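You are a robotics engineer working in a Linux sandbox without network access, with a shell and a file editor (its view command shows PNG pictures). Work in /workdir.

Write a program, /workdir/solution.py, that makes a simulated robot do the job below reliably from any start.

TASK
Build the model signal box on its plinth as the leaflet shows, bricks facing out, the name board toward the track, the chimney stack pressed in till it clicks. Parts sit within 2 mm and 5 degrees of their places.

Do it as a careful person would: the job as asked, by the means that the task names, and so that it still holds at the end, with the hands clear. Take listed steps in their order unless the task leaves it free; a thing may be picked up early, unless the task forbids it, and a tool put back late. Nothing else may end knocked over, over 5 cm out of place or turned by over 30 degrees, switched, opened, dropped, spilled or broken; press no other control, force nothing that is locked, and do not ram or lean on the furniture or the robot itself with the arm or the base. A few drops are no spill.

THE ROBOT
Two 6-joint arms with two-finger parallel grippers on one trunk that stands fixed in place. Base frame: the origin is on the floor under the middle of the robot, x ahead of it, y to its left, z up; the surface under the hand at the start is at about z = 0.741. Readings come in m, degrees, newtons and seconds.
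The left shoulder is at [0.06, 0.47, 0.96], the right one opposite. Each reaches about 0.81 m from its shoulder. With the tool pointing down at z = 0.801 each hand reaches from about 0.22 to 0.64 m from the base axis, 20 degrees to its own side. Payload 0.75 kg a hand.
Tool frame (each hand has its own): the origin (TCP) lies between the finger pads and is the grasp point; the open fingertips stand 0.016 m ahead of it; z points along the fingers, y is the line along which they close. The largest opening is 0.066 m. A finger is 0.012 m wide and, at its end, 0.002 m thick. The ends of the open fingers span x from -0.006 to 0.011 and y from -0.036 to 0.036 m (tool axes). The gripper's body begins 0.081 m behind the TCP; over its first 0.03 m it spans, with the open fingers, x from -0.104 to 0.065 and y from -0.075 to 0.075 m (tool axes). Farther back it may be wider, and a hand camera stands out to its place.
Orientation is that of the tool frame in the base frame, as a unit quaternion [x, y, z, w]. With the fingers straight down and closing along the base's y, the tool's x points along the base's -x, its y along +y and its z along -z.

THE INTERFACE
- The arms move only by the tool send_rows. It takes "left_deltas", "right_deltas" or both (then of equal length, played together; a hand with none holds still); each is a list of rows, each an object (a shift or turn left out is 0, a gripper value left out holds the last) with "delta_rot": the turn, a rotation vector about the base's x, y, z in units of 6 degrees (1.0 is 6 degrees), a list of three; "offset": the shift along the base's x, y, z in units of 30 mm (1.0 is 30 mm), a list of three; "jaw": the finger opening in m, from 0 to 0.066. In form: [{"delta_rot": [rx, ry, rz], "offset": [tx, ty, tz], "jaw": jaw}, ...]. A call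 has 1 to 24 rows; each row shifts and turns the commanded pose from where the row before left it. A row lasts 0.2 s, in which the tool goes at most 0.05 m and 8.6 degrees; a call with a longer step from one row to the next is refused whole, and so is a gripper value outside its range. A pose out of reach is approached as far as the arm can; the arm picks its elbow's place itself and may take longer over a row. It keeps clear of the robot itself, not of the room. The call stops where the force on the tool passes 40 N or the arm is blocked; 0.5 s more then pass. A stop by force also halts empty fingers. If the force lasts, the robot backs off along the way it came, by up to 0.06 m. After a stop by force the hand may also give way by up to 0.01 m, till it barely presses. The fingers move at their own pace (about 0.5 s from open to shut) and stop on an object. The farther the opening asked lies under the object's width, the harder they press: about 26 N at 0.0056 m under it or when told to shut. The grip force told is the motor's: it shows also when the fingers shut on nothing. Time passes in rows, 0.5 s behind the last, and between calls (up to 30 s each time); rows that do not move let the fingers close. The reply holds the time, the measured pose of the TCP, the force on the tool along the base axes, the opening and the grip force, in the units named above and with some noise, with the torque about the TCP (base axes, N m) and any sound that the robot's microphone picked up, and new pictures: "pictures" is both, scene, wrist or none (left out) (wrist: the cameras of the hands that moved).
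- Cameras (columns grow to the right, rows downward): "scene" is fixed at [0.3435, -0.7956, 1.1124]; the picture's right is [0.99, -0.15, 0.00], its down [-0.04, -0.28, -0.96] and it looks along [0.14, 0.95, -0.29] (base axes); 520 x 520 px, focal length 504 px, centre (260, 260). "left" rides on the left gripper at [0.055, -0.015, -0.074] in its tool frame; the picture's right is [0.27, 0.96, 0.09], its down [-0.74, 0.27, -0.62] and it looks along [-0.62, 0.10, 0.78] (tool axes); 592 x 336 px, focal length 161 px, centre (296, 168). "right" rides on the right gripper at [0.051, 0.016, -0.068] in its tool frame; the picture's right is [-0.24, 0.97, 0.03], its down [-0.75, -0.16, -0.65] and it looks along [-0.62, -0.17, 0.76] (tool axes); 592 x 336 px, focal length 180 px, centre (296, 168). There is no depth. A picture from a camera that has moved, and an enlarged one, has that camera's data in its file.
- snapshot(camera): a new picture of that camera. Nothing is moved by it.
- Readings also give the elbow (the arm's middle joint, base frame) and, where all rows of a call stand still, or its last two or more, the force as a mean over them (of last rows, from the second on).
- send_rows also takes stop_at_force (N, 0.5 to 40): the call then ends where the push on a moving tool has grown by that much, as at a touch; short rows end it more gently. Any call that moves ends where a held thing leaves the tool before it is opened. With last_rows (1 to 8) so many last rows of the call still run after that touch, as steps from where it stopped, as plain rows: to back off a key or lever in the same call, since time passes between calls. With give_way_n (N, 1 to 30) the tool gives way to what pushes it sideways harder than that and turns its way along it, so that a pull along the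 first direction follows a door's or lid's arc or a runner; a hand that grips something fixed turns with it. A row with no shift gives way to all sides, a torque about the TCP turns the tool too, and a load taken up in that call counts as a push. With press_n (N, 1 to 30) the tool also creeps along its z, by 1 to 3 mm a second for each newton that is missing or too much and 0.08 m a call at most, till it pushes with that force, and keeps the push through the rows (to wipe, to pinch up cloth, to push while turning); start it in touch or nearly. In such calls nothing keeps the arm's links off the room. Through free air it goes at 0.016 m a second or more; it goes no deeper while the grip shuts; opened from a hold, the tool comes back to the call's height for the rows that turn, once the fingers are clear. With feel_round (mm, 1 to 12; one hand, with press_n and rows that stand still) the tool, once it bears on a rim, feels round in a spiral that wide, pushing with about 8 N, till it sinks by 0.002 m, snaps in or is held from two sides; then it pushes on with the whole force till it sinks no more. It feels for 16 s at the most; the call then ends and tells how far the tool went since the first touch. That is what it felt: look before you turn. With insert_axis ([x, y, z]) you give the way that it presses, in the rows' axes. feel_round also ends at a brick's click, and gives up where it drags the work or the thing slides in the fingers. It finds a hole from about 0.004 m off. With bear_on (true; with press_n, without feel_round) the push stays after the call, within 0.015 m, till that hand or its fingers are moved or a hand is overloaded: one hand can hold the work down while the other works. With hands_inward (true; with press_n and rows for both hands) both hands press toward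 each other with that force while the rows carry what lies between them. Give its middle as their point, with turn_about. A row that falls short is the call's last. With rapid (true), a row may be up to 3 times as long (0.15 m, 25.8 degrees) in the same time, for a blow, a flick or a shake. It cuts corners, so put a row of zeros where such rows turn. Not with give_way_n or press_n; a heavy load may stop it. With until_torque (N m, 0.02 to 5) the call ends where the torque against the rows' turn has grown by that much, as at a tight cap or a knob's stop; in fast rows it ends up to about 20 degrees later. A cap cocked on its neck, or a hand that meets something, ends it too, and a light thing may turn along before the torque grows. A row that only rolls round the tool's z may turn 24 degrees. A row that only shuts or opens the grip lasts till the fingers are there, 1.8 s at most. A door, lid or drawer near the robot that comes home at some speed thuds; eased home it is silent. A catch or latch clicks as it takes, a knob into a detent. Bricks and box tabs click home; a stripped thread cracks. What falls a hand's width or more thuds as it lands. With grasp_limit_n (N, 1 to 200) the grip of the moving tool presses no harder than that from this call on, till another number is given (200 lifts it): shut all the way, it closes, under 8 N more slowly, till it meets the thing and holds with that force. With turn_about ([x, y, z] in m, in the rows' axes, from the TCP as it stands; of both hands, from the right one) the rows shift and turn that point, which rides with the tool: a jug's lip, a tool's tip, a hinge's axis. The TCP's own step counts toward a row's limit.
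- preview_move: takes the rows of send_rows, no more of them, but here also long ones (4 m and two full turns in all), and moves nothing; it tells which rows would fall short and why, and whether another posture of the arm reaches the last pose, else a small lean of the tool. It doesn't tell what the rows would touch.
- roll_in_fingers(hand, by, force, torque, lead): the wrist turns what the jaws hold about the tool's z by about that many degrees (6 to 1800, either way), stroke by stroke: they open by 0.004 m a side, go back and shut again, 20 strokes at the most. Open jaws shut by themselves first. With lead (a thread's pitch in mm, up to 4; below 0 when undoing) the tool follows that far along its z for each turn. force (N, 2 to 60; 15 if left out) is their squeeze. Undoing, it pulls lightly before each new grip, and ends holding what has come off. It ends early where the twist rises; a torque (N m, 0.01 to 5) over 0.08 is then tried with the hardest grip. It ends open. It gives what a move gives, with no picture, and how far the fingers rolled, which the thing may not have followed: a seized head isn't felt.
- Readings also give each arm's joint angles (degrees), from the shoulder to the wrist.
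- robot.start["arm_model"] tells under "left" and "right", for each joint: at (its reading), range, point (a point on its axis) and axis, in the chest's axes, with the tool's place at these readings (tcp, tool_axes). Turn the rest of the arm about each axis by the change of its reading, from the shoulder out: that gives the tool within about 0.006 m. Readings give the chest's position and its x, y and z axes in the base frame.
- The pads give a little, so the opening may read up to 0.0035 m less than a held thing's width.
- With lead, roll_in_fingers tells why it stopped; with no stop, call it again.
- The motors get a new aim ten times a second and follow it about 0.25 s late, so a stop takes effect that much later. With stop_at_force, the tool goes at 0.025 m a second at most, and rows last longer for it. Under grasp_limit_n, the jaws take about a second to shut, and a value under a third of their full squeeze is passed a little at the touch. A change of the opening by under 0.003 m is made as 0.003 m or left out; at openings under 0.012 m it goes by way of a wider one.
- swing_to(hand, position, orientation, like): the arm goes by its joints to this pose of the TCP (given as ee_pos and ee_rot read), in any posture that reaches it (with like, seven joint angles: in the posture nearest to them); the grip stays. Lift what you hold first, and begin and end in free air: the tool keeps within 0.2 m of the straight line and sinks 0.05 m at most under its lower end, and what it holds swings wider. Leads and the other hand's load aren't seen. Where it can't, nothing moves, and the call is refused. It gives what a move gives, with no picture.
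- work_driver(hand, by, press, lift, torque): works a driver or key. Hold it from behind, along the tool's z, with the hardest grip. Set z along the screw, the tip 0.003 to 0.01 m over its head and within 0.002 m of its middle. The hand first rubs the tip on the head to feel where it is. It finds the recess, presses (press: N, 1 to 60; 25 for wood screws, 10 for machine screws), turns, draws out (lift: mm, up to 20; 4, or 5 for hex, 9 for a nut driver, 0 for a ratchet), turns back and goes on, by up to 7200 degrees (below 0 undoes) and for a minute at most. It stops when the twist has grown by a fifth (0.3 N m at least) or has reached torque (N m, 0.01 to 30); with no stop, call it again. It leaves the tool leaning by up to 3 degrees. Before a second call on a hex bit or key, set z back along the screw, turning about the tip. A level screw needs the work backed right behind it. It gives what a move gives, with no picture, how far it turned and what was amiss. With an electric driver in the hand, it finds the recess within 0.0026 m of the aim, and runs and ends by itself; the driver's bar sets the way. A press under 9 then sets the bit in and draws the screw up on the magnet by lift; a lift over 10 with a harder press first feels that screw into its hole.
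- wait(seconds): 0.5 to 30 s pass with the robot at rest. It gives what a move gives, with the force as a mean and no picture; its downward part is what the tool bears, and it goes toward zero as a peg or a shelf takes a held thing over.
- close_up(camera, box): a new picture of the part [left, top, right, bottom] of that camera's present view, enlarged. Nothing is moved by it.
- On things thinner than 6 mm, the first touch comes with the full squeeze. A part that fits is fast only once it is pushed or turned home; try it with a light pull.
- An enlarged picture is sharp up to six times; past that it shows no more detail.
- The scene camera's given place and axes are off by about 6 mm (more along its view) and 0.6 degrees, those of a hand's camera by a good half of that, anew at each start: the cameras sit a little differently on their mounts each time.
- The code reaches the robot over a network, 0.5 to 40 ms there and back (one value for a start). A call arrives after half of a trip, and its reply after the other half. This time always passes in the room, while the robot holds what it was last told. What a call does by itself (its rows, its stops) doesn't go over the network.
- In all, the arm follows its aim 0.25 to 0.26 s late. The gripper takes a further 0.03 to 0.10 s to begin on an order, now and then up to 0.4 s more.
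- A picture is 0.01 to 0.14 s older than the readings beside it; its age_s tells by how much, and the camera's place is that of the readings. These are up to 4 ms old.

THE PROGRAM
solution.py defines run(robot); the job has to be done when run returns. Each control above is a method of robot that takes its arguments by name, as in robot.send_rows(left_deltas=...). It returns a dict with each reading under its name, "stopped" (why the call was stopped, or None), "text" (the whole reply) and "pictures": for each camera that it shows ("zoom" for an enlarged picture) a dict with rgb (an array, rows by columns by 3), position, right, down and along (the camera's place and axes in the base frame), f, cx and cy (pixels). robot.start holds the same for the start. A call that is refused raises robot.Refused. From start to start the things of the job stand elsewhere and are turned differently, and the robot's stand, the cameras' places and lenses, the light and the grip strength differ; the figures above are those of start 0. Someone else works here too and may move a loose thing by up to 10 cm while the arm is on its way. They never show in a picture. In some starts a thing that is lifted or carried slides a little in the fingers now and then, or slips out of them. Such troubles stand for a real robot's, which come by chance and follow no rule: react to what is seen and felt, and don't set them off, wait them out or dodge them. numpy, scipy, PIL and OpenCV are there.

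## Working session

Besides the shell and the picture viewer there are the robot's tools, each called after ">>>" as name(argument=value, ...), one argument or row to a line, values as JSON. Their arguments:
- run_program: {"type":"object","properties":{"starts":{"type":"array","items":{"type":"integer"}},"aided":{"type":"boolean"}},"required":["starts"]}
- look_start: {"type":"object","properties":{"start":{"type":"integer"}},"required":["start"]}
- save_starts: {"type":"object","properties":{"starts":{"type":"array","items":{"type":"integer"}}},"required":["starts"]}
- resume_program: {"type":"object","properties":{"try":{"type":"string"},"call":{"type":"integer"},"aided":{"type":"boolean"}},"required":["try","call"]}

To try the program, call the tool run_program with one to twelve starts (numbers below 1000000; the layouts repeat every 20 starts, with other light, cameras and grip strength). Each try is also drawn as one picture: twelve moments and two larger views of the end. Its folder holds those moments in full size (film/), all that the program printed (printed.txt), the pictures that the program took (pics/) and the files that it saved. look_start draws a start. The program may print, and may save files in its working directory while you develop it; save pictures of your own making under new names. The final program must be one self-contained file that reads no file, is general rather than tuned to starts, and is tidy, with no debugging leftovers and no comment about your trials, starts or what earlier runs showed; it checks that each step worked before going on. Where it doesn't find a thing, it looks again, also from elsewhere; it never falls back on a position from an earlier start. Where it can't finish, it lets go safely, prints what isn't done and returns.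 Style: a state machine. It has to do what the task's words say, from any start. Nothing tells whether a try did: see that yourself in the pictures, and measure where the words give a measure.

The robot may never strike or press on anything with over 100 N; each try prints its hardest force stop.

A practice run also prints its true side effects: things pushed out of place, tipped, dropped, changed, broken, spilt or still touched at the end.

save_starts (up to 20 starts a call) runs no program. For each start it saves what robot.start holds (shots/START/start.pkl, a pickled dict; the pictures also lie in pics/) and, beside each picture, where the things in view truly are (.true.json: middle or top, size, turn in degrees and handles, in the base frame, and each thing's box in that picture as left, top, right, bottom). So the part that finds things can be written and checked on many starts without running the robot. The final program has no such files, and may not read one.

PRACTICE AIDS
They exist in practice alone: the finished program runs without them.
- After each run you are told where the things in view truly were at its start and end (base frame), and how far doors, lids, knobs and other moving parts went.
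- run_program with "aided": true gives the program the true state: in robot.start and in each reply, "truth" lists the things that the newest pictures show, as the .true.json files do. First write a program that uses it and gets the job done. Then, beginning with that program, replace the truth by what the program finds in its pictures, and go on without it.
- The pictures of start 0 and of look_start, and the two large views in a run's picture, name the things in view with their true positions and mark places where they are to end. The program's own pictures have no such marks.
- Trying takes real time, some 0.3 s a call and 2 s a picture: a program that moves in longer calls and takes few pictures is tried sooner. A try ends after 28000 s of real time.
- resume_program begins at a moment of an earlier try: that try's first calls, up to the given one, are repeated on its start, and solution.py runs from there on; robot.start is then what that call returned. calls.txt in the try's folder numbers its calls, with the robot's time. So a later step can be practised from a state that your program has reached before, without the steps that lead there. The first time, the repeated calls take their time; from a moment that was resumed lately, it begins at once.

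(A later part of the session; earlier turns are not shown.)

```bash
cd /workdir && cat src/00_head.py src/10_geometry.py src/20_kit.py
```

```text
"""Builds the model signal box on its plinth.

Both arms are first calibrated against the plinth with their own cameras. Then a state machine
takes the parts in the leaflet's order: it finds one, plans a grasp, picks it up, measures how it
lies in the fingers, feeds it into its seat and checks in pictures that it sits there.

Lengths are in millimetres. A pose is a 4 x 4 matrix, in the base frame unless said otherwise.
"""

import copy
import dataclasses
import enum
import functools
import itertools

import cv2
import numpy as np
from scipy.spatial import ConvexHull
from scipy.spatial.transform import Rotation


# ---------------------------------------------------------------------------------------------
# Rigid motions
# ---------------------------------------------------------------------------------------------

X, Y, Z = np.eye(3)


def unit(v):
    v = np.asarray(v, float)
    return v / np.maximum(np.linalg.norm(v, axis=-1, keepdims=True), 1e-12)


def rot(vector):
    return cv2.Rodrigues(np.asarray(vector, float))[0]


def rotvec(R):
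    return Rotation.from_matrix(R).as_rotvec()


def pose(R=np.eye(3), p=(0, 0, 0)):
    T = np.eye(4)
    T[:3, :3], T[:3, 3] = R, p
    return T


def shift(p):
    return pose(p=p)


def turn(axis, degrees):
    return pose(rot(np.asarray(axis) * np.radians(degrees)))


def inv(T):
    return pose(T[:3, :3].T, -T[:3, :3].T @ T[:3, 3])


def apply(T, points):
    if T.ndim > 2:
        return points @ T[..., :3, :3].swapaxes(-1, -2) + T[..., None, :3, 3]
    return np.asarray(points, float) @ T[:3, :3].T + T[:3, 3]


def twist(T):
    """A small motion as shift and rotation vector."""
    return np.r_[T[:3, 3], rotvec(T[:3, :3])]


def untwist(v):
    return pose(rot(v[3:]), v[:3])


def angle(A, B):
    """The turn between two poses, in degrees."""
    return np.degrees(np.arccos(np.clip((np.sum(A[:3, :3] * B[:3, :3]) - 1) / 2, -1, 1)))


def apart(A, B):
    return np.linalg.norm(A[:3, 3] - B[:3, 3])


def about(point, R):
    return pose(R, point - R @ point)


def between(A, B, steps):
    """Evenly spaced poses that lead from one pose to another."""
    swing = rotvec(B[:3, :3] @ A[:3, :3].T)
    return [pose(rot(swing * t) @ A[:3, :3], A[:3, 3] + t * (B[:3, 3] - A[:3, 3]))
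            for t in np.arange(1, steps + 1) / steps]


# ---------------------------------------------------------------------------------------------
# Shapes made of convex solids
# ---------------------------------------------------------------------------------------------

class Solid:
    """The hull of some corners. Trim shows in pictures, but neither hides nor hits anything."""

    def __init__(self, corners, material, trim=False):
        self.corners = np.array(corners, float)
        self.material = MATERIALS.index(material)
        planes = ConvexHull(self.corners).equations
        self.planes = planes[np.unique(planes.round(5) + 0.0, axis=0, return_index=True)[1]]
        self.on = np.abs(self.planes[:, :3] @ self.corners.T + self.planes[:, 3:]) < 1e-4
        self.paint = np.ptp(self.corners, axis=0).min() < 0.35
        self.trim = trim or self.paint

    def edges(self):
        for i, j in itertools.combinations(range(len(self.planes)), 2):
            shared = self.corners[self.on[i] & self.on[j]]
            if len(shared) == 2:
                yield shared[0], shared[1], self.planes[i, :3], self.planes[j, :3]


def box(xs, ys, zs, material, trim=False):
    """A block; a single number stands for a span from minus to plus that much."""
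    spans = [(-s, s) if np.isscalar(s) else s for s in (xs, ys, zs)]
    return Solid(list(itertools.product(*spans)), material, trim)


def drum(radius, zs, material, at=(0, 0), trim=False):
    ring = np.arange(16) * np.pi / 8
    return Solid([(at[0] + radius * np.cos(a), at[1] + radius * np.sin(a), z)
                  for a in ring for z in zs], material, trim)


def holed(xs, ys, zs, holes, material):
    """A slab with rectangular holes (xs, ys), cut into blocks."""
    cuts = sorted({*xs, *(x for hole in holes for x in hole[0])})
    blocks = []
    for strip in zip(cuts, cuts[1:]):
        stops = sorted([*ys, *(y for hx, hy in holes if hx[0] < np.mean(strip) < hx[1] for y in hy)])
        blocks += [box(strip, span, zs, material) for span in zip(stops[::2], stops[1::2])]
    return blocks


class Shape:
    """A union of solids, with the edges and surface points that can show in a picture."""

    def __init__(self, solids, spacing):
        self.solids = solids
        runs = [run for solid in solids for edge in solid.edges() for run in self._runs(solid, *edge)]
        self.ends, self.inward, self.normals, self.sides = (np.array(c) for c in zip(*runs))
        surface = [np.concatenate(c) for c in zip(*(self._surface(s, spacing) for s in solids))]
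        mixed = np.argsort(np.arange(len(surface[0])) * 0.618034 % 1)
        self.points, self.facing, self.materials = (c[mixed] for c in surface)
        bulk = [s for s in solids if not s.trim]
        self.hulls = [s.planes for s in bulk]
        self.lumps = [s.corners for s in bulk]
        corners = np.concatenate(self.lumps)
        self.corners = corners[ConvexHull(corners).vertices]
        self.low, self.high = corners.min(0), corners.max(0)
        self.middle = (self.low + self.high) / 2
        self.radius = np.linalg.norm(self.high - self.low) / 2

    def scaled(self, factor):
        other = copy.copy(self)
        for name in ('ends', 'points', 'corners', 'low', 'high', 'middle', 'radius'):
            setattr(other, name, getattr(self, name) * factor)
        other.hulls = [planes * [1, 1, 1, factor] for planes in self.hulls]
        other.lumps = [corners * factor for corners in self.lumps]
        return other

    def _material_at(self, points, paint):
        found = np.full(len(points), -1)
        low, high = points.min(0), points.max(0)
        for s in self.solids:
            if (paint or not s.paint) and (s.corners.min(0) < high).all() and (s.corners.max(0) > low).all():
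                found[(points @ s.planes[:, :3].T + s.planes[:, 3]).max(1) < 0] = s.material
        return found

    def _runs(self, solid, a, b, n1, n2):
        """The stretches of a solid's edge that are edges of the union too. Each comes with the
        direction, normal and material of the face on either side."""
        length = np.linalg.norm(b - a)
        if length < 0.6:
            return
        count = int(min(length * 2, 200)) + 1
        p = a + np.outer((np.arange(count) + 0.5) / count, b - a)
        d1, d2 = unit(n1 * (n1 @ n2) - n2), unit(n2 * (n1 @ n2) - n1)
        if solid.paint:
            if abs(n2[np.ptp(solid.corners, axis=0).argmin()]) > 0.9:
                n1, d1 = n2, d2
            probes = [p + 0.1 * d1 + 0.1 * n1, p - 0.1 * d1 - 0.4 * n1]
        else:
            probes = [p + 0.1 * (u * d + v * n) for d, n in ((d1, n1), (d2, n2))
                      for u, v in ((1, 1), (-1, 1), (-1, -1))]
        kinds = zip(*(self._material_at(q, False) for q in probes))
        own, done = solid.material, 0
        for kind, group in itertools.groupby(kinds):
            ends = a + np.outer(np.array([done, done := done + len(list(group))]) / count, b - a)
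            if solid.paint:
                if kind[0] < 0 <= kind[1]:
                    yield ends, (d1, -d1), (n1, n1), (own, kind[1])
            elif kind[0] < 0 and kind[3] < 0:
                yield ends, (d1, d2), (n1, n2), (own, own)
            elif kind[0] < 0 or kind[3] < 0:
                d, n, above, beyond = (d1, n1, *kind[1:3]) if kind[0] < 0 else (d2, n2, *kind[4:])
                if above >= 0:
                    yield ends, (d, n), (n, d), (own, above)
                elif beyond > own:
                    yield ends, (d, -d), (n, n), (own, beyond)

    def _surface(self, solid, spacing):
        points, normals = [], []
        for plane, on in zip(solid.planes, solid.on):
            face = solid.corners[on]
            u = unit(min(face[1:] - face[0], key=np.linalg.norm))
            axes = np.array([u, np.cross(plane[:3], u)])
            flat = (face - face[0]) @ axes.T
            count = int(np.prod(np.ptp(flat, axis=0)) / spacing ** 2 + 0.5)
            spread = (0.5 + np.outer(np.arange(count), [0.7548777, 0.5698403])) % 1
            points.append(face[0] + (flat.min(0) + spread * np.ptp(flat, axis=0)) @ axes)
            normals.append(np.tile(plane[:3], (count, 1)))
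        p, n = np.concatenate(points), np.concatenate(normals)
        keep = (p @ solid.planes[:, :3].T + solid.planes[:, 3]).max(1, initial=-1) < 1e-3
        if len(p):
            keep &= self._material_at(p + 0.02 * n, True) < 0
        return p[keep], n[keep], np.full(keep.sum(), solid.material)

    def hides(self, points, eye):
        """Whether the shape lies between each point and the eye."""
        hidden = np.zeros(len(points), bool)
        reach = np.linalg.norm(eye - points, axis=1)
        rays = (eye - points) / reach[:, None]
        to_middle = self.middle - points
        along = np.clip(np.sum(to_middle * rays, 1), 0, reach)
        near = np.flatnonzero(np.linalg.norm(to_middle - along[:, None] * rays, axis=1) < self.radius)
        if len(near):
            p, r, far = points[near].T, rays[near].T, reach[near]
            for planes in self.hulls:
                rate = planes[:, :3] @ r + 1e-12
                t = -(planes[:, :3] @ p + planes[:, 3:] + 0.03) / rate
                enter = np.where(rate < 0, t, 0).max(0)
                leave = np.where(rate > 0, t, far).min(0)
                hidden[near[leave > np.maximum(enter, 0) + 0.05]] = True
        return hidden

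    def distance(self, points):
        """About how far each point is from the shape; below zero inside it."""
        return np.min([(planes[:, :3] @ points.T + planes[:, 3:]).max(0) for planes in self.hulls], 0)


class Body:
    """A shape at a pose."""

    def __init__(self, shape, T):
        self.shape, self.T = shape, T

    @property
    def middle(self):
        return apply(self.T, self.shape.middle)

    def hides(self, points, eye):
        back = inv(self.T)
        return self.shape.hides(apply(back, points), apply(back, eye))

    def distance(self, points):
        return self.shape.distance(apply(inv(self.T), points))


# ---------------------------------------------------------------------------------------------
# The kit at its full size. Each part has x along the track, y away from it and z up from its foot.
# ---------------------------------------------------------------------------------------------

BOX_X, BOX_Y, GROUND = -22, 13, 14     # middle of the building and top of the plinth
PIT = ((32.2, 78.8), (4.7, 21.3))
STOVE_SOCKET, DESK_SOCKET = ((-38.8, -25.2), (2.2, 15.8)), ((3.7, 24.3), (3.2, 15.8))
LEVER_SOCKET = ((-29.3, 17.3), (-15.8, -3.2))
CHIMNEY_SOCKET = ((-38.25, -25.75), (3.75, 16.25))

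# Redness, blueness and brightness of each material against the board's wood, then their spreads.
TONES = {
    'wood': (0, 0, 0, .03, .05, .17), 'table': (-.1, .21, -.08, .03, .04, .17),
    'rack': (.08, .03, -.5, .05, .06, .25), 'ballast': (-.1, .21, -.3, .04, .05, .2),
    'stone': (-.09, .17, -.05, .04, .05, .3), 'concrete': (-.09, .16, .08, .03, .04, .2),
    'grass': (-.4, -.2, -.46, .07, .08, .2), 'sleeper': (-.02, .17, -.65, .06, .05, .25),
    'steel': (-.1, .2, 0, .05, .06, .35), 'brick': (.2, .12, -.3, .16, .08, .33),
    'plaster': (-.17, .33, .5, .04, .06, .3), 'green': (-.48, -.02, -.65, .15, .12, .28),
    'deck': (.1, -.12, -.3, .05, .09, .25), 'iron': (-.14, .3, -.95, .06, .08, .25),
    'cream': (-.09, .12, .2, .04, .06, .3), 'sign': (.35, .28, -.5, .25, .1, .4),
    'slate': (-.2, .36, -.62, .04, .05, .22), 'ridge': (.25, .13, -.39, .12, .08, .2),
    'lead': (-.18, .35, -.15, .05, .06, .25), 'tread': (.13, -.02, -.5, .1, .08, .38),
    'walnut': (.13, .09, -.55, .08, .07, .25), 'drawer': (.15, -.04, -.25, .07, .08, .28),
    'paper': (-.13, .23, .35, .04, .04, .15), 'pot': (.33, .03, -.35, .12, .12, .3),
    'stack': (.37, .18, -.35, .22, .09, .28), 'yellow': (.05, -.7, -.2, .1, .5, .35),
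    'red': (.7, .25, -.55, .4, .25, .3), 'blue': (-.45, .8, -.5, .25, .35, .3),
    'shade': (-.08, .1, -1, .12, .1, .35), 'finger': (-.14, .3, -.85, .06, .08, .4),
}
MATERIALS = list(TONES)
# Each material has two looks: lit from above, and darker and warmer on a side or in shadow.
LOOK_TONES = np.array([np.add(tone[:3], side) for tone in TONES.values() for side in (0, (.05, -.11, -.55))])
LOOK_SPREADS = np.array([np.multiply(tone[3:], side) for tone in TONES.values() for side in (1, 1.3)])


def mirrored(span):
    return (-span[1], -span[0]), span


def board_solids():
    solids = [box(320, (-102, 188), (-11, 0), 'wood')]
    for x, y, half in ((-195, -32, 15), (-275, -32, 15), (-235, 48, 40), (-235, 118, 40)):
        solids += [box((x - half, x + half), np.add(y, rail), (0, 9), 'rack') for rail in mirrored((2, 8))]
    return solids


def plinth_solids():
    solids = [box(95, 57, (0, 8), 'stone'), *holed((-95, 95), (-57, 57), (8, GROUND), [PIT], 'ballast'),
              box(95, (42, 57), (GROUND, GROUND + 0.2), 'grass'),
              box((-63, 19), (-3, 29), (GROUND, GROUND + 0.1), 'concrete')]
    pier = (((41, 44.8), (12, 15.85)), ((41, 44.8), (20.15, 24)), ((44.8, 53), (15.85, 24)),
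            ((49.15, 53), (12, 15.85)))
    solids += [box(np.add(BOX_X, x), np.add(BOX_Y, y), (GROUND, 62), 'brick')
               for xs, ys in pier for x in mirrored(xs) for y in mirrored(ys)]
    solids += [box((x - 1.55, x + 1.6), (-53, -23), (GROUND, 14.6), 'sleeper', True)
               for x in -93 + 8.25 * np.arange(23)]
    return solids + [box(95, (y - 0.6, y + 0.6), (14.6, 16.3), 'steel', True) for y in (-46.75, -29.25)]


def window(x, z, half):
    panes = [box(np.add(x, xs), (-2.1, -2), np.add(z, zs), 'iron')
             for xs in mirrored((0.5, half - 1.2)) for zs in mirrored((0.5, half + 1))]
    stones = [box((x - half - 1.5, x + half + 1.5), (-2.7, -1.7), zs, 'stone', True)
              for zs in ((z - half - 4.5, z - half - 2.4), (z + half + 2, z + half + 5.4))]
    return [box((x - half, x + half), (-2, -1.7), (z - half - 2.4, z + half + 2), 'cream'),
            *panes, *stones]


def wall_solids(half, *fittings):
    return [box(half, 1.7, (0, 47.7), 'brick'), box(half - 4, (1.7, 1.8), (0, 47.7), 'plaster'), *fittings]


def floor_solids():
    sockets = [STOVE_SOCKET, DESK_SOCKET, LEVER_SOCKET]
    return [box(40.5, 15.5, (0, 6), 'shade'), box(53, 24, (6, 10), 'green'),
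            *holed((-48.7, 48.7), (-19.7, 19.7), (10, 16), sockets, 'deck'),
            *(box(*socket, (10, 10.1), 'iron') for socket in sockets)]


def cabin_solids():
    solids = []
    for zs, material in (((0, 18), 'cream'), ((18, 20), 'green'), ((43, 50), 'cream')):
        solids += holed((-52, 52), (-23, 23), zs, [((-49, 49), (-20, 20))], material)
    for ys in mirrored((20, 23.02)):
        solids += [box((x - 1.4, x + 1.4), ys, (0, 49.8), 'green') for x in (-30, -10, 10, 30)]
    for xs in mirrored((49, 52.02)):
        solids += [box(xs, ys, (0, 49.8), 'green') for ys in (1.5, *mirrored((20, 23.02)))]
    return solids + [box(32, (-24, -23), (6, 16), 'sign', True), box((52, 52.4), 8, (2, 42), 'green', True)]


def roof_solids():
    slopes = [(x, y, 10) for x in (-57, 57) for y in (-28, 28)] + [(-32, 0, 26), (32, 0, 26)]
    return [box(48, 19, (0, 6), 'shade'), box(57, 28, (6, 10), 'green'), Solid(slopes, 'slate'),
            box(33, 1.5, (25.2, 27.8), 'ridge'),
            *holed((-41.5, -22.5), (0.5, 19.5), (12, 33), [CHIMNEY_SOCKET], 'lead')]


def stair_solids():
    outline = ((-23, 6), (23, 6), (23, 10), (-13, 58), (-23, 58))
    solids = [box(23, 8, (0, 6), 'stone'), box((-23, -12), 6.5, (56.5, 58), 'tread')]
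    solids += [Solid([(x, y, z) for x, z in outline for y in ys], 'green') for ys in mirrored((6.5, 8))]
    flight = ((22, 6), (22.9, 10), (-12.2, 56.8), (-17, 56.8))
    return solids + [Solid([(x, y, z) for x, z in flight for y in (-6.5, 6.5)], 'tread')]


def lever_solids():
    solids = [box(23, 6, (0, 17), 'iron')]
    colours = 'yellow red red blue iron blue red yellow'.split()
    for x, colour in zip(np.linspace(-19, 19, 8), colours):
        solids += [box((x - 1, x + 1), 1.2, (17, 30), colour),
                   box((x - 0.7, x + 0.7), 0.7, (30, 35), 'steel')]
    return solids


def desk_solids():
    drawers = [box(8, ys, (z, z + 4.2), 'drawer') for ys in mirrored((6, 6.2)) for z in (9, 14, 19)]
    return [box(10, 6, (0, 25), 'walnut'), box(6, 4, (25, 25.3), 'paper'), *drawers]


def stove_solids():
    return [box(6.5, 6.5, (0, 7), 'iron'), drum(6.25, (7, 25), 'iron'), drum(2, (25, 40), 'iron')]


def chimney_solids():
    shaft = [(x * h, y * h, z) for x in (-1, 1) for y in (-1, 1) for h, z in ((5, 0), (6, 1), (6, 22.5))]
    return [Solid(shaft, 'stack'), box(7, 7, (22.5, 25), 'stone'), drum(2.6, (25, 33), 'pot')]


@dataclasses.dataclass(frozen=True)
class Part:
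    """How a part looks, where it goes and how it can be handled."""

    solids: list
    parent: str          # what it is seated in
    seat: np.ndarray     # its pose there
    depth: float         # how far it slides in
    foot: tuple          # half the length and width of what slides in
    grips: tuple         # closing axis, width and places at which it can be pinched
    rests: tuple         # the directions of the sides on which it can lie, but for its foot
    folds: int = 1       # it looks the same after this fraction of a turn
    early: float = 3     # how far short of its seat it may be let go
    inset: tuple = (2.2, 2.2)    # how far inside the seat's corner its lowest corner first dips in
    tilt: tuple = (8, 8)         # the slopes of its foot at that moment, in degrees
    corners: tuple = ((1, 1), (1, -1), (-1, 1), (-1, -1))


def wall(half, x, y, yaw, *fittings):
    grips = [(Y, 3.4, [(a * half, 0, z) for a in (0, -0.25, 0.25) for z in (37, 42)])]
    if 2 * half < 50:
        grips.append((X, 2 * half, [(0, 0, 42)]))
    return Part(wall_solids(half, *fittings), 'plinth', shift((BOX_X + x, BOX_Y + y, GROUND)) @ turn(Z, yaw), 48,
                (half, 1.7), tuple(grips), (Y, -Y), early=18, inset=(1.3, 0.7), tilt=(90 / half, 6))


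PARTS = {
    'flue wall': wall(44.3, 0, 18, 180, box((26, 42), (-6, -1.7), (12, 47.7), 'brick')),
    'two-window wall': wall(44.3, 0, -18, 0, *window(-20, 25.5, 8), *window(20, 25.5, 8)),
    'one-window wall': wall(15.3, 47, 0, 90, *window(0, 29.5, 6)),
    'door wall': wall(15.3, -47, 0, -90, box(8, (-2, -1.7), (0, 36), 'green'),
                      box(10, (-2.7, -1.7), (36, 40), 'stone', True)),
    'floor': Part(floor_solids(), 'plinth', shift((BOX_X, BOX_Y, 56)), 6, (40.5, 15.5),
                  ((Y, 48, [(0, 0, 8), (-15, 0, 8), (15, 0, 8)]),), (Z,), tilt=(1.8, 4)),
    'stairs': Part(stair_solids(), 'plinth', shift((55.5, 13, 8)), 6, (23, 8),
                   ((Y, 16, [(-11, 0, 32), (-14, 0, 44), (-2, 0, 22)]),), (Y, -Y, -X),
                   inset=(1.8, 2), tilt=(4, 7), corners=((1, 1), (1, -1))),
    'desk': Part(desk_solids(), 'floor', shift((14, 9.5, 10)), 6, (10, 6),
                 ((Y, 12, [(0, 0, 17)]), (X, 20, [(0, 0, 17)])), (Y, X, Z), folds=2, tilt=(5, 8)),
    'stove': Part(stove_solids(), 'floor', shift((-32, 9, 10)), 6, (6.5, 6.5),
                  ((Y, 12.5, [(0, 0, 18)]), (X, 12.5, [(0, 0, 18)])), (Y,), folds=4),
    'lever frame': Part(lever_solids(), 'floor', shift((-6, -9.5, 10)), 6, (23, 6),
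                        ((Y, 12, [(0, 0, 13), (-6, 0, 13), (8, 0, 13)]), (X, 46, [(0, 0, 13)])), (Y, -Y),
                        tilt=(2.5, 8)),
    'cabin': Part(cabin_solids(), 'floor', shift((0, 0, 10)), 6, (49, 20),
                  ((Y, 46, [(0, 0, 43), (-20, 0, 43), (20, 0, 43)]),
                   (X, 3, [(-50.5, 0, 44), (50.5, 0, 44)])),
                  (Y, -Y, Z), inset=(-2.2, -1.8), tilt=(1.5, 3.5), corners=((1, 1), (-1, 1))),
    'roof': Part(roof_solids(), 'cabin', shift((0, 0, 44)), 6, (48, 19),
                 ((Y, 56, [(0, 0, 8), (-15, 0, 8), (15, 0, 8)]),), (Z + Y / 2, Z - Y / 2),
                 inset=(1.5, 1.5), tilt=(1.5, 3.5)),
    'chimney': Part(chimney_solids(), 'roof', shift((-32, 10, 25)), 8, (6, 6),
                    ((Y, 12, [(0, 0, 17)]), (X, 12, [(0, 0, 17)])), (Y,), folds=4, inset=(1.8, 1.8), early=4),
}
GROUNDS = {'table': ([box(420, (-170, 240), (-12, -11), 'table')], 12),
           'board': (board_solids(), 8), 'plinth': (plinth_solids(), 3)}


@functools.cache
def full_size(name):
    return Shape(PARTS[name].solids, 1.2) if name in PARTS else Shape(*GROUNDS[name])
```

```bash
cd /workdir && cat src/30_vision.py
```

```text
# ---------------------------------------------------------------------------------------------
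# Matching shapes with pictures
# ---------------------------------------------------------------------------------------------

def sample(image, pixels):
    """The image's values at an array of pixel positions; zero outside it."""
    flat = np.asarray(pixels, np.float32).reshape(len(pixels), -1, 2)
    return cv2.remap(image, flat, None, cv2.INTER_LINEAR).reshape(pixels.shape[:-1] + image.shape[2:])


class View:
    """A picture, its camera's pose and lens, and the pieces of the robot that stand in its way."""

    def __init__(self, rgb, f, centre, T, blockers=()):
        self.rgb, self.f, self.centre, self.T = rgb, f, centre, T
        self.blockers = list(blockers)
        self.size = np.array(rgb.shape[1::-1])
        self.cast = np.zeros(3, np.float32)
        self.free = np.ones(rgb.shape[:2], np.float32)
        self._cache = {}

    def _cached(self, key, make):
        if key not in self._cache:
            self._cache[key] = make()
        return self._cache[key]

    @property
    def eye(self):
        return self.T[:3, 3]

    @property
    def smooth(self):
        return self._cached('smooth', lambda: cv2.GaussianBlur(self.rgb.astype(np.float32), (0, 0), 0.7))

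    @property
    def tones(self):
        """Redness, blueness and brightness, on a log scale."""
        mix = np.array([[1, -1, 0], [0, -1, 1], [1 / 3, 1 / 3, 1 / 3]])
        return self._cached('tones', lambda: cv2.transform(np.log(self.smooth + 10), mix))

    def project(self, points):
        q = apply(inv(self.T), points)
        return q[..., :2] / np.maximum(q[..., 2:], 0.01) * self.f + self.centre

    def pixels_per_mm(self, point):
        return self.f / max((point - self.eye) @ self.T[:3, 2], 1)

    def frames(self, points, border=3):
        pixels = self.project(points)
        return ((pixels > border) & (pixels < self.size - 1 - border)).all(-1)

    def sees(self, points, bodies):
        seen = np.ones(len(points), bool)
        for body in bodies:
            seen[seen] = ~body.hides(points[seen], self.eye)
        return seen

    def reduced(self, factor):
        """The same view with pixels about that many times as large."""
        factor = 2 ** (max(round(2 * np.log2(factor)), 0) / 2)

        def make():
            rgb, free = (cv2.resize(image, None, fx=1 / factor, fy=1 / factor, interpolation=cv2.INTER_AREA)
                         for image in (self.rgb, self.free))
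            small = View(rgb, self.f / factor, (self.centre + 0.5) / factor - 0.5, self.T)
            small.cast, small.free = self.cast, free
            return small

        small = self._cached(factor, make)
        small.T, small.blockers = self.T, self.blockers
        return small

    def mask(self, bodies):
        """Leaves the pixels that these bodies and the blockers cover out of all searches."""
        self.free = np.ones_like(self.free)
        for body in (*self.blockers, *bodies):
            for corners in body.shape.lumps:
                pixels = self.project(apply(body.T, corners))
                outline = cv2.convexHull(np.clip(pixels, -3e4, 3e4).round().astype(np.int32))
                cv2.fillConvexPoly(self.free, outline, 0)
        self.free = cv2.erode(self.free, np.ones((5, 5)))
        self._cache.clear()

    def balance(self, bodies):
        """Finds the picture's exposure and colour cast from the bodies that it is known to show."""
        differences = []
        for body in bodies:
            points, looks, _ = facets(self, body, bodies, 6000, True)
            if len(points):
                pixels = self.project(points)
                differences += list((sample(self.tones, pixels) - LOOK_TONES[looks])[sample(self.free, pixels) > 0.9])
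        if len(differences) < 10:
            differences = self.tones[self.free > 0][::20] - LOOK_TONES[0]
        self.cast = np.median(differences, 0).astype(np.float32)
        self._cache.clear()

    def _likeness(self, look):
        def make():
            spread = LOOK_SPREADS[look]
            mix = np.c_[np.diag(1 / spread), -(LOOK_TONES[look] + self.cast) / spread]
            distance = cv2.transform(np.square(cv2.transform(self.tones, mix)), np.ones((1, 3)))
            return np.float32(1 / spread.prod()) / np.square(np.square(1 + distance / 6))

        return self._cached(('likeness', look), make)

    def evidence(self, look):
        """From 1 where a pixel has that look to -1 where it has that of the board or the table."""
        def make():
            own = self._likeness(look)
            ground = sum(self._likeness(k) for k in range(4) if k // 2 != look // 2)
            return (own - ground - 20) / (own + ground + 40) * self.free

        return self._cached(('evidence', look), make)

    @property
    def grain(self):
        """The strength of the edges, as a vector at twice the angle of their normal."""
        def make():
            image = np.log(self.smooth + 25)
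            gx, gy = cv2.Sobel(image, -1, 1, 0), cv2.Sobel(image, -1, 0, 1)
            xx, xy, yy = (cv2.transform(m, np.ones((1, 3))) for m in (gx * gx, gx * gy, gy * gy))
            return np.dstack([xx - yy, 2 * xy]) * (self.free / (xx + yy + 0.5))[..., None]

        return self._cached('grain', make)


def facets(view, body, bodies, most, framed):
    """Points of the body's surface that face the camera, with their looks and apparent areas."""
    shape = body.shape
    points, normals = apply(body.T, shape.points[:most]), shape.facing[:most] @ body.T[:3, :3].T
    slant = np.sum(normals * unit(view.eye - points), 1)
    keep = (slant > 0.15) & (view.frames(points) if framed else True)
    keep[keep] = view.sees(points[keep], bodies)
    looks = 2 * shape.materials[:most] + (normals[:, 2] < 0.5)
    return points[keep], looks[keep], slant[keep]


class Outline:
    """Pieces of a body's edges, each some pixels long, that a view can see past the given bodies."""

    def __init__(self, view, body, bodies, length, framed=True):
        shape = body.shape
        ends = apply(body.T, shape.ends)
        span = np.linalg.norm(np.diff(view.project(ends), axis=1)[:, 0], axis=1)
        count = np.where(span > 2.5, np.clip(np.round(span / length), 1, 150), 0).astype(int)
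        k = np.repeat(np.arange(len(count)), count)
        steps = (ends[k, 1] - ends[k, 0]) / count[k, None]
        points = ends[k, 0] + steps * (np.arange(len(k)) - (np.cumsum(count) - count)[k] + 0.5)[:, None]
        normals = shape.normals[k] @ body.T[:3, :3].T
        facing = np.einsum('nkj,nj->nk', normals, view.eye - points) > 0
        bend = np.sum(normals[:, 0] * normals[:, 1], 1)
        rounded = (bend > 0.9) & (bend < 0.999) & facing.all(1)
        keep = facing.any(1) & ~rounded & (view.frames(points, 4) if framed else True)
        keep[keep] = view.sees(points[keep], bodies)
        self.points, self.runs = points[keep], k[keep]
        self.pixels = view.project(self.points)
        self.along = (view.project(self.points + 0.01 * steps[keep]) - self.pixels) * 100
        self.across = unit(self.along) @ np.array([[0, 1], [-1, 0]])
        crease = facing[keep].all(1) & (shape.sides[self.runs, 0] == shape.sides[self.runs, 1])
        self.weights = np.minimum(np.linalg.norm(self.along, axis=1) / length, 1) * np.where(crease, 0.5, 1)

    def steps_nearby(self, view, reach):
        """The steps in colour across each piece: how far off they lie and how clear they are."""
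        across, along = np.arange(-reach - 2, reach + 3), np.linspace(-0.4, 0.4, 5)
        grid = (self.pixels[:, None, None] + self.along[:, None, None] * along[:, None, None]
                + self.across[:, None, None] * across[:, None])
        profile = sample(view.smooth, np.clip(grid, 0, view.size - 1)).mean(1)
        slope = np.linalg.norm((profile[:, 2:] - profile[:, :-2]) / (profile.mean(1, keepdims=True) + 25), axis=2)
        before, at, after = slope[:, :-2], slope[:, 1:-1], slope[:, 2:]
        peak = (at >= before) & (at > after) & (at > 0.04)
        fraction = np.where(peak, 0.5 * (before - after) / np.minimum(before - 2 * at + after, -1e-6), 0)
        return across[2:-2] + fraction, np.where(peak, at / (at + 0.15), 0)


def sweep(views, body, offsets, step, others=()):
    """How well the body matches the views, in colours and edges, at each of these offsets."""
    total, weight = np.zeros(len(offsets)), np.full(len(offsets), 0.3)
    for whole in views:
        inside = np.flatnonzero(whole.frames(body.middle + offsets,
                                             -0.5 * body.shape.radius * whole.pixels_per_mm(body.middle)))
        if not len(inside):
            continue
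        view = whole.reduced(step * whole.pixels_per_mm(body.middle) / 2)
        lens = np.array([[view.f, 0, view.centre[0]], [0, view.f, view.centre[1]], [0, 0, 1]]) @ view.T[:3, :3].T
        moves = (offsets[inside] @ lens.T).astype(np.float32)

        def read(image, points):
            rays = ((points - view.eye) @ lens.T).astype(np.float32)
            u, v, w = (rays[:, i, None] + moves[:, i] for i in range(3))
            w = np.maximum(w, 1)
            return cv2.remap(image, u / w, v / w, cv2.INTER_LINEAR)

        points, looks, areas = facets(view, body, (body, *others), 400, False)
        length = max(3.0, body.shape.radius * view.pixels_per_mm(body.middle) / 6)
        outline = Outline(view, body, (body, *others), length, False)
        if len(points) < 3 or len(outline.points) < 3:
            continue
        colour = sum(areas[looks == k] @ read(view.evidence(k), points[looks == k]) for k in set(looks))
        nx, ny = outline.across.T
        wanted = np.c_[nx * nx - ny * ny, 2 * nx * ny] * (outline.weights / outline.weights.sum())[:, None]
        edges = np.einsum('nmk,nk->m', read(view.grain, outline.points), wanted.astype(np.float32))
        total[inside] += 0.5 * colour / areas.sum() + edges
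        weight[inside] += read(view.free, points[::4]).mean(0)
    return total / weight


def square(u, v, reach, step):
    """Offsets on a grid along two directions, out to a circle."""
    marks = np.arange(-(reach // step), reach // step + 1) * step
    return np.array([a * u + b * v for a in marks for b in marks if np.hypot(a, b) <= reach + step / 2])


def scan(views, shapes, poses, offsets, step, others=()):
    """For each pose its best offset: scores and shifted poses, the best first."""
    found = []
    for T in poses:
        scores = sum(sweep(views, Body(shape, T), offsets, step, others) for shape in shapes)
        found.append((scores.max(), shift(offsets[scores.argmax()]) @ T))
    return sorted(found, key=lambda item: -item[0])


class Fit:
    """The common motion that lays some bodies' edges on those in the views. Beforehand it is known
    to about `spread` (three shifts, three turns in degrees) along and about the anchor's axes."""

    def __init__(self, views, bodies, others, anchor, spread, reaches=(6, 4, 3, 2)):
        self.anchor, self.x = anchor, np.zeros(6)
        prior = np.diag(1 / np.r_[spread[:3], np.radians(spread[3:])] ** 2)
        self.information, self.share, self.count = prior, 0.0, 0.0
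        for reach in reaches:
            rows = [row for view in views for body in bodies if (row := self._rows(view, body, bodies, others, reach))]
            if not rows:
                break
            slopes, offsets, clarity, weights = (np.concatenate(c) for c in zip(*rows))
            change, each = np.zeros(6), np.arange(len(slopes))
            for width in np.geomspace(reach / 2, max(reach / 5, 0.6), 6):
                votes = clarity / (1 + ((offsets - (slopes @ change)[:, None]) / width) ** 2 / 2) ** 2
                best = votes.argmax(1)
                trust = votes[each, best] * weights / width ** 2
                self.information = slopes.T * trust @ slopes + prior
                change = np.linalg.solve(self.information, slopes.T @ (trust * offsets[each, best]) - prior @ self.x)
            self.x = twist(untwist(change) @ untwist(self.x))
            self.count = weights.sum()
            self.share = weights @ (votes[each, best] > 0.1) / self.count

    @property
    def motion(self):
        return self.anchor @ untwist(self.x) @ inv(self.anchor)

    def _rows(self, view, body, bodies, others, reach):
        moved = [Body(b.shape, self.motion @ b.T) for b in bodies]
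        outline = Outline(view, moved[bodies.index(body)], (*view.blockers, *moved, *others), 12)
        if not len(outline.points):
            return None
        q = apply(inv(view.T), outline.points)
        pull = np.c_[outline.across, -np.sum(outline.across * q[:, :2], 1) / q[:, 2]] * (view.f / q[:, 2:])
        pull = pull @ view.T[:3, :3].T @ self.anchor[:3, :3]
        slopes = np.c_[pull, np.cross(apply(inv(self.anchor), outline.points), pull)]
        return slopes, *outline.steps_nearby(view, reach), outline.weights

    def doubt(self, points):
        """The largest uncertainty, in any direction, that is left in the places of these points."""
        covariance = np.linalg.inv(self.information)
        levers = [np.c_[np.eye(3), np.cross(np.eye(3), p).T] for p in apply(inv(self.anchor), points)]
        return max(np.sqrt(np.linalg.eigvalsh(lever @ covariance @ lever.T)[-1]) for lever in levers)
```

```bash
cd /workdir && cat src/40_arm.py src/50_site.py
```

```text
# ---------------------------------------------------------------------------------------------
# The gripper, in the tool's axes, with the origin between the ends of the fingers
# ---------------------------------------------------------------------------------------------

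WIDE_OPEN = 66.0


def finger_shape(side):
    def slab(outline, thickest):
        return Solid([(x, side * y, z) for x, z in outline
                      for y in (-0.102 * z, min(1.75 - 0.437 * z, thickest))], 'finger')

    ring = np.arange(16) * np.pi / 8
    return Shape([slab([(-4.95, 0), (4.95, 0), (15.55, -53), (-24.1, -53)], 25),
                  slab([(-24.1, -53), (15, -53), (15, -72), (-31, -72)], 24.5),
                  slab(zip(12.1 + 12.2 * np.cos(ring), -67.1 + 12.2 * np.sin(ring)), 24),
                  slab([(-23, -72), (17, -72), (17, -90), (-23, -90)], 27)], spacing=4)


FINGERS = {side: finger_shape(side) for side in (1, -1)}
CAMERA_OUTLINE = ((27, -100), (53, -82), (67, -96), (53, -110))
BRACKET_OUTLINE = ((-42, -155), (-42, -138), (-108, -110), (-126, -140), (-85, -160))
HAND = Shape([box((-23, 22), 77, (-121, -90), 'finger'), box((-42, 18), 25, (-230, -112), 'finger'),
              Solid([(x, y, z) for x, z in CAMERA_OUTLINE for y in (-28, 28)], 'finger'),
              Solid([(x, y, z) for x, z in BRACKET_OUTLINE for y in (-22, 22)], 'finger')], spacing=9)
FINGER_POINTS = np.array([(x, y, z) for z in (0, -2, -5, -8, -12, -16, -21, -27, -34, -42, -53, -65, -78)
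                          for x in np.linspace(-5 + 0.36 * z, 5 - (0.2 if z > -55 else 0.3) * z, 4)
                          for y in (-0.1 * z, min(1.75 - 0.44 * z, 26))])
HAND_POINTS = np.concatenate([HAND.points[:260], *HAND.lumps])


def finger_points(opening):
    """Points on both fingers; for an array of openings, one set for each."""
    one = FINGER_POINTS + np.multiply.outer(opening, Y / 2)[..., None, :]
    return np.concatenate([one, one * (1, -1, 1)], -2)


def fingers_at(tool, opening):
    return [Body(shape, tool @ shift(Y * side * opening / 2)) for side, shape in FINGERS.items()]


# ---------------------------------------------------------------------------------------------
# The arms
# ---------------------------------------------------------------------------------------------

UPPER_ARM, FOREARM, WRIST_TO_TCP, CRANK = 305.85, 300.0, 199.7, np.radians(11.23)
TCP_TO_TIPS = shift((3.5, 0, 16))
TOOL_AXES = np.array([[0, 0, 1], [0, 1, 0], [-1, 0, 0.0]])
DOWN = pose(np.diag([-1.0, 1, -1]))
JOINT_LOW, JOINT_HIGH = np.radians([[-120, -60, 30, -110, 12, -170], [120, 66, 165, 110, 120, 170]])


class Trouble(Exception):
    """A step did not come out as it should have."""


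class Blocked(Trouble):
    """An arm was stopped on its way."""


def spin(axis, angles):
    """Rotation matrices about a coordinate axis."""
    R = np.zeros(np.shape(angles) + (3, 3))
    a, b = (axis + 1) % 3, (axis + 2) % 3
    R[..., axis, axis] = 1
    R[..., a, a] = R[..., b, b] = np.cos(angles)
    R[..., b, a], R[..., a, b] = np.sin(angles), -np.sin(angles)
    return R


def camera_pose(picture):
    axes = np.array([picture['right'], picture['down'], picture['along']]).T
    return pose(Rotation.from_matrix(axes).as_matrix(), np.array(picture['position']) * 1000)


class Arm:
    """One arm. `errors` tells how its readings are off: for each joint an offset, a sag under the
    arm's weight and two terms that go round with it; last, a shift and turn of the fingers."""

    ERROR_SPREADS = np.array([[0.05] * 6, [0, 0.005, 0.005, 0.015, 0.015, 0], [0.004] * 6, [0.004] * 6,
                              [0.7, 0.5, 1.2, 0.004, 0.004, 0.004]])

    def __init__(self, robot, name):
        self.robot, self.name = robot, name
        self.side = 1 if name == 'left' else -1
        self.shoulder = np.array([60.0, 470 * self.side, 960])
        self.errors = np.zeros_like(self.ERROR_SPREADS)
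        self._take(robot.start)
        self.command = self.reading
        picture = robot.start['pictures'][name]
        self.mount = inv(self.reading @ TCP_TO_TIPS) @ camera_pose(picture)
        self.lag = np.zeros(6)
        self.f, self.size = picture['f'], np.array(picture['rgb'].shape[1::-1])
        self.home = np.radians([-25 * self.side, -25, 115, 0, 90, 0])

    # Kinematics; all of it takes arrays of postures or poses as well.

    def _links(self, q):
        waist = spin(2, q[..., 0])
        elbow = self.shoulder + (waist @ spin(1, q[..., 1] + CRANK))[..., 2] * UPPER_ARM
        forearm = waist @ spin(1, q[..., 1] + q[..., 2] - np.pi / 2) @ spin(0, q[..., 3])
        hand = forearm @ spin(1, q[..., 4]) @ spin(0, q[..., 5]) @ TOOL_AXES
        return waist, elbow, forearm, elbow + forearm[..., 0] * FOREARM, hand

    def forward(self, q):
        *_, wrist, hand = self._links(q)
        T = np.zeros(q.shape[:-1] + (4, 4))
        T[..., :3, :3], T[..., :3, 3], T[..., 3, 3] = hand, wrist + hand[..., 2] * WRIST_TO_TCP, 1
        return T

    def inverse(self, T):
        x, y, z = np.moveaxis(T[..., :3, 3] - T[..., :3, 2] * WRIST_TO_TCP - self.shoulder, -1, 0)
        far = np.clip(np.sqrt(x * x + y * y + z * z), 10, UPPER_ARM + FOREARM - 0.01)
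        waist = np.arctan2(y, x)
        upper = np.arctan2(np.hypot(x, y), z) - np.arccos((UPPER_ARM ** 2 + far ** 2 - FOREARM ** 2) / (2 * UPPER_ARM * far))
        bend = np.arccos((far ** 2 - UPPER_ARM ** 2 - FOREARM ** 2) / (2 * UPPER_ARM * FOREARM))
        M = spin(1, np.pi / 2 - upper - bend) @ spin(2, -waist) @ T[..., :3, :3] @ TOOL_AXES.T
        return np.stack([waist, upper - CRANK, bend + CRANK, np.arctan2(M[..., 1, 0], -M[..., 2, 0]),
                         np.arccos(np.clip(M[..., 0, 0], -1, 1)), np.arctan2(M[..., 0, 1], M[..., 0, 2])], -1)

    def loads(self, q):
        """Roughly the torques that the arm's weight puts on its joints, in newton metres."""
        waist, elbow, forearm, wrist, hand = self._links(q)
        weights = ((self.shoulder / 3 + elbow / 1.5, 7.8), (0.35 * elbow + 0.65 * wrist, 6.9),
                   (wrist + 95 * hand[..., 2], 7.4))
        hinges = ((self.shoulder, waist[..., 1], 0), (elbow, waist[..., 1], 1), (wrist, forearm[..., 0], 2),
                  (wrist, forearm[..., 1], 2))
        torques = np.zeros(q.shape)
        for joint, (point, axis, first) in enumerate(hinges, 1):
            lever = sum((centre - point) * newtons for centre, newtons in weights[first:]) / 1000
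            torques[..., joint] = lever[..., 0] * axis[..., 1] - lever[..., 1] * axis[..., 0]
        return torques

    def _misreading(self, q):
        offset, sag, sine, cosine, _ = self.errors
        return offset + sag * self.loads(q) + sine * np.sin(q) + cosine * np.cos(q)

    def tool_at(self, q):
        return self.forward(q + self._misreading(q)) @ TCP_TO_TIPS @ untwist(self.errors[-1])

    def camera_at(self, q):
        return self.tool_at(q) @ self.mount

    def posture(self, tool):
        """The joint readings at which the fingers truly are at this pose."""
        true = self.inverse(tool @ inv(TCP_TO_TIPS @ untwist(self.errors[-1])))
        return true - self._misreading(true - self._misreading(true))

    def leeway(self, tool):
        """By how many degrees the joints stay inside their working ranges at this pose."""
        q = self.posture(tool)
        return np.degrees(np.minimum(q - JOINT_LOW, JOINT_HIGH - q).min(-1))

    @property
    def tool(self):
        return self.tool_at(self.q)

    def sight_pose(self, target, orientation, distance):
        """The pose with that orientation from which the camera sees the target clear of the fingers."""
        spot = apply(self.mount, distance * unit((0, -0.28 * self.size[1], self.f)))
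        return pose(orientation[:3, :3], target - orientation[:3, :3] @ spot)

    # Motion

    def _take(self, reply):
        self.reply = reply
        self.reading = pose(Rotation.from_quat(reply[self.name + '_ee_rot']).as_matrix(),
                            np.array(reply[self.name + '_ee_pos']) * 1000)
        self.q = self.inverse(self.reading)
        self.opening = reply[self.name + '_grip_width'] * 1000

    def _send(self, rows, **options):
        self._take(self.robot.send_rows(**{self.name + '_deltas': rows}, **options))
        if self.reply['stopped']:
            self.command = self.reading
            raise Blocked(f"the {self.name} arm stopped: {self.reply['stopped']}")

    @property
    def aim(self):
        """The posture that the motors are told to take."""
        return self.inverse(self.command)

    def drive(self, postures):
        """Gives the motors these postures as their aims, one for each row."""
        for first in range(0, len(postures), 24):
            rows = []
            for T in self.forward(np.array(postures[first:first + 24])):
                rows.append({'offset': ((T[:3, 3] - self.command[:3, 3]) / 30).tolist(),
                             'delta_rot': (np.degrees(rotvec(T[:3, :3] @ self.command[:3, :3].T)) / 6).tolist()})
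                self.command = T
            self._send(rows)

    def ramp(self, start, end, pace=30.0):
        """Postures from one to another, with the tool going about `pace` from each to the next."""
        fine = self.forward(np.linspace(start, end, 21))
        rows = max(max(apart(a, b) / pace, angle(a, b) / (pace / 4)) for a, b in zip(fine, fine[1:])) * 20
        return list(np.linspace(start, end, int(rows) + 2)[1:])

    def _aim_for(self, tool):
        T = self.forward(self.posture(tool))
        return self.inverse(pose(rot(self.lag[3:]) @ T[:3, :3], T[:3, 3] + self.lag[:3]))

    def follow(self, tools, pace=30.0, rest=1):
        """Moves through these poses, allowing for the known lag, and rests at the last."""
        postures = [self.aim]
        for tool in tools:
            postures += self.ramp(postures[-1], self._aim_for(tool), pace)
        self.drive(postures[1:] + postures[-1:] * rest)

    def note_lag(self, share=1.0):
        """Learns how far the arm, moving down in free air, comes to rest from its command."""
        lag = np.r_[self.command[:3, 3] - self.reading[:3, 3], rotvec(self.command[:3, :3] @ self.reading[:3, :3].T)]
        self.lag += share * (lag - self.lag)

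    def grip(self, opening, force=200):
        self._send([{'jaw': float(np.clip(opening, 0, WIDE_OPEN)) / 1000}], grasp_limit_n=force)


# ---------------------------------------------------------------------------------------------
# What is known of the work place
# ---------------------------------------------------------------------------------------------

class Relief:
    """A map of how high things stand, with a margin round each."""

    CELL, HALF = 1.0, 800

    def __init__(self, site, bodies):
        self.back = inv(site.T)
        x, y = np.meshgrid(*[np.arange(-self.HALF, self.HALF, dtype=np.float32)] * 2, sparse=True)
        low, high = site.board.shape.low, site.board.shape.high
        behind = np.clip((y - high[1] - 55) * 1.7, 0, 300)
        beside = np.clip((abs(x) - high[0] - 70) * 1.5, 0, 70)
        self.heights = np.maximum(behind, beside).astype(np.float32) + np.float32(low[2])
        for body in bodies:
            for corners in body.shape.lumps:
                self._stamp(apply(self.back @ body.T, corners))
        self._widened = {}

    def _stamp(self, corners):
        low = np.clip(np.floor(corners.min(0)[:2]).astype(int), -self.HALF, self.HALF - 1)
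        high = np.clip(np.ceil(corners.max(0)[:2]).astype(int), -self.HALF, self.HALF - 1) + 1
        x, y = np.meshgrid(np.arange(low[0], high[0]), np.arange(low[1], high[1]))
        planes = ConvexHull(corners).equations
        level = -(x[..., None] * planes[:, 0] + y[..., None] * planes[:, 1] + planes[:, 3] - 0.4)
        roofs = planes[:, 2] > -1e-3
        top = (level[..., roofs] / np.maximum(planes[roofs, 2], 1e-3)).min(-1)
        bottom = (level[..., ~roofs] / planes[~roofs, 2]).max(-1)
        cells = y + self.HALF, x + self.HALF
        self.heights[cells] = np.maximum(self.heights[cells], np.where(top > bottom, top, -np.inf))

    def headroom(self, points, margin):
        """How far each point is above the highest thing within the margin round it."""
        if margin not in self._widened:
            disc = cv2.getStructuringElement(cv2.MORPH_ELLIPSE, (2 * margin + 1,) * 2)
            self._widened[margin] = cv2.dilate(self.heights, disc)
        local = apply(self.back, points)
        cells = np.clip(local[..., :2].round().astype(int) + self.HALF, 0, 2 * self.HALF - 1)
        return local[..., 2] - self._widened[margin][cells[..., 1], cells[..., 0]]


class Site:
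    """The plinth's pose, the kit's scale, and the parts that have been found."""

    def __init__(self):
        self.parts = {}
        self.built = []
        self.place(shift((400, 0, 750)) @ turn(Z, -90), 0.96)

    def place(self, T, scale):
        self.T, self.scale = T, scale
        self.shapes = {name: full_size(name).scaled(scale) for name in (*GROUNDS, *PARTS)}
        self.table, self.board, self.plinth = (Body(self.shapes[name], T) for name in ('table', 'board', 'plinth'))

    def point(self, x, y, z):
        return apply(self.T, np.array([x, y, z]) * self.scale)

    def seat(self, name):
        """Where a part belongs, going by where the part that holds it is."""
        part = PARTS[name]
        parent = self.parts[part.parent].T if part.parent in self.built else (
            self.seat(part.parent) if part.parent in PARTS else self.T)
        return parent @ pose(part.seat[:3, :3], part.seat[:3, 3] * self.scale)

    def bodies(self, but=None):
        return [self.board, self.plinth, *(body for name, body in self.parts.items() if name != but)]

    def relief(self, but=None):
        return Relief(self, self.bodies(but))


class Cameras:
    """Takes enlarged pictures, and finds from the plinth exactly where they were taken."""

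    def __init__(self, robot, site, arms):
        self.robot, self.site, self.arms = robot, site, arms
        self.lenses = {name: (p['f'], np.array([p['cx'], p['cy']]), np.array(p['rgb'].shape[1::-1]))
                       for name, p in robot.start['pictures'].items()}
        self.scene_pose = camera_pose(robot.start['pictures']['scene'])

    def pose_of(self, name):
        return self.scene_pose if name == 'scene' else self.arms[name].camera_at(self.arms[name].q)

    def window(self, name, centre, zoom, T=None):
        """A view of the part of the camera's picture round that pixel."""
        size = self.lenses[name][2]
        half = size / 2 / np.clip(zoom, 1, 6)
        centre = np.clip(centre, half, size - half)
        box_ = np.r_[centre - half, centre + half].round().astype(int).tolist()
        picture = self.robot.close_up(camera=name, box=box_)['pictures']['zoom']
        T = self.pose_of(name) if T is None else T
        blockers = []
        for arm in self.arms.values():
            if arm.name == name:
                blockers += fingers_at(T @ inv(arm.mount), arm.opening)
            elif name == 'scene':
                blockers += [Body(HAND, arm.tool), *fingers_at(arm.tool, arm.opening)]
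        view = View(np.asarray(picture['rgb']), picture['f'], np.array([picture['cx'], picture['cy']]) - 0.5, T, blockers)
        self.prepare(view)
        return view

    def prepare(self, view):
        view.mask([])
        view.balance([self.site.table, self.site.board, self.site.plinth])

    def whole(self, name):
        return self.window(name, self.lenses[name][1], 1)

    def close_on(self, name, points, T=None):
        """A view that just holds these points."""
        f, centre, size = self.lenses[name]
        q = apply(inv(self.pose_of(name) if T is None else T), points)
        pixels = np.clip(q[:, :2] / np.maximum(q[:, 2:], 1) * f + centre, 0, size)
        low, high = pixels.min(0), pixels.max(0)
        return self.window(name, (low + high) / 2, (size / (high - low + 10)).min(), T)

    def move_views(self, views, motion):
        """Corrects the views' poses so that the world seems to make that motion."""
        for view in views:
            view.T = inv(motion) @ view.T
            view.blockers = [Body(body.shape, inv(motion) @ body.T) for body in view.blockers]

    def home_in(self, view, reach, twist_reach, depths=(0,)):
        """Roughly corrects a view whose picture of the plinth may be that far off and turned."""
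        site = self.site
        ray = unit(site.plinth.middle - view.eye)
        u = unit(np.cross(ray, view.T[:3, 1]))
        step = max(reach / 20, 3)
        poses = [shift(ray * depth) @ about(site.plinth.middle, rot(ray * np.radians(a))) @ site.T
                 for a in np.arange(-(twist_reach // 2), twist_reach // 2 + 1) * 2 for depth in depths]
        offsets = square(u, np.cross(ray, u), reach, step)
        _, T = scan([view], [site.board.shape, site.plinth.shape], poses, offsets, 1.5 * step)[0]
        self.move_views([view], T @ inv(site.T))
        self.prepare(view)

    def register(self, views, bodies, spread, reaches=(4, 3, 2), others=()):
        """Corrects views taken from one place by the edges of bodies whose poses are known."""
        fit = Fit(views, bodies, others, views[0].T, [spread[0]] * 3 + [spread[1]] * 3, reaches)
        self.move_views(views, fit.motion)
        return fit


class Calibration:
    """Estimates the plinth's pose, the kit's scale and the arms' errors from sightings of the plinth."""

    UNMODELLED = np.diag(np.r_[[0.3] * 3, [0.002] * 3] ** 2)

    def __init__(self, site, arms):
        self.site, self.arms = site, list(arms)
        self.start, self.start_scale = site.T, site.scale
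        self.spreads = np.concatenate([[20, 20, 10, 0.03, 0.04], *[Arm.ERROR_SPREADS.ravel()] * len(self.arms)])
        self.x = np.zeros(len(self.spreads))
        self.sightings = {arm: [] for arm in self.arms}

    def add(self, arm, camera, information):
        seen = inv(self.site.T) @ camera
        seen[:3, 3] /= self.site.scale
        whiten = np.linalg.inv(np.linalg.cholesky(4 * np.linalg.inv(information) + self.UNMODELLED))
        self.sightings[arm].append((arm.q, seen, whiten))
        for _ in range(2):
            misfit = self._misfit(self.x)
            slopes = np.array([self._misfit(self.x + d) - misfit for d in np.eye(len(self.x)) * 1e-3]).T * 1e3
            weights = np.ones(len(misfit))
            for _ in range(6):
                normal = slopes.T * weights @ slopes + np.eye(len(self.x))
                change = -np.linalg.solve(normal, slopes.T @ (weights * misfit) + self.x)
                left = np.square(misfit + slopes @ change).reshape(-1, 6).mean(1)
                weights = np.repeat(1 / (1 + left / 4), 6)
            self.x += change
        self.site.place(*self._unpack(self.x))

    def _unpack(self, x):
        values = x * self.spreads
        for arm, errors in zip(self.arms, values[5:].reshape(len(self.arms), -1, 6)):
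            arm.errors = errors
        return self.start @ pose(rot(Z * values[3]), values[:3]), self.start_scale + values[4]

    def _misfit(self, x):
        T, scale = self._unpack(x)
        misfits = []
        for arm, sightings in self.sightings.items():
            if sightings:
                q, seen, whiten = (np.array(c) for c in zip(*sightings))
                seen[:, :3, 3] *= scale
                off = np.linalg.inv(arm.camera_at(q)) @ T @ seen
                misfits += list(np.einsum('nij,nj->ni', whiten, np.c_[off[:, :3, 3], rotvec(off[:, :3, :3])]))
        return np.concatenate(misfits)
```

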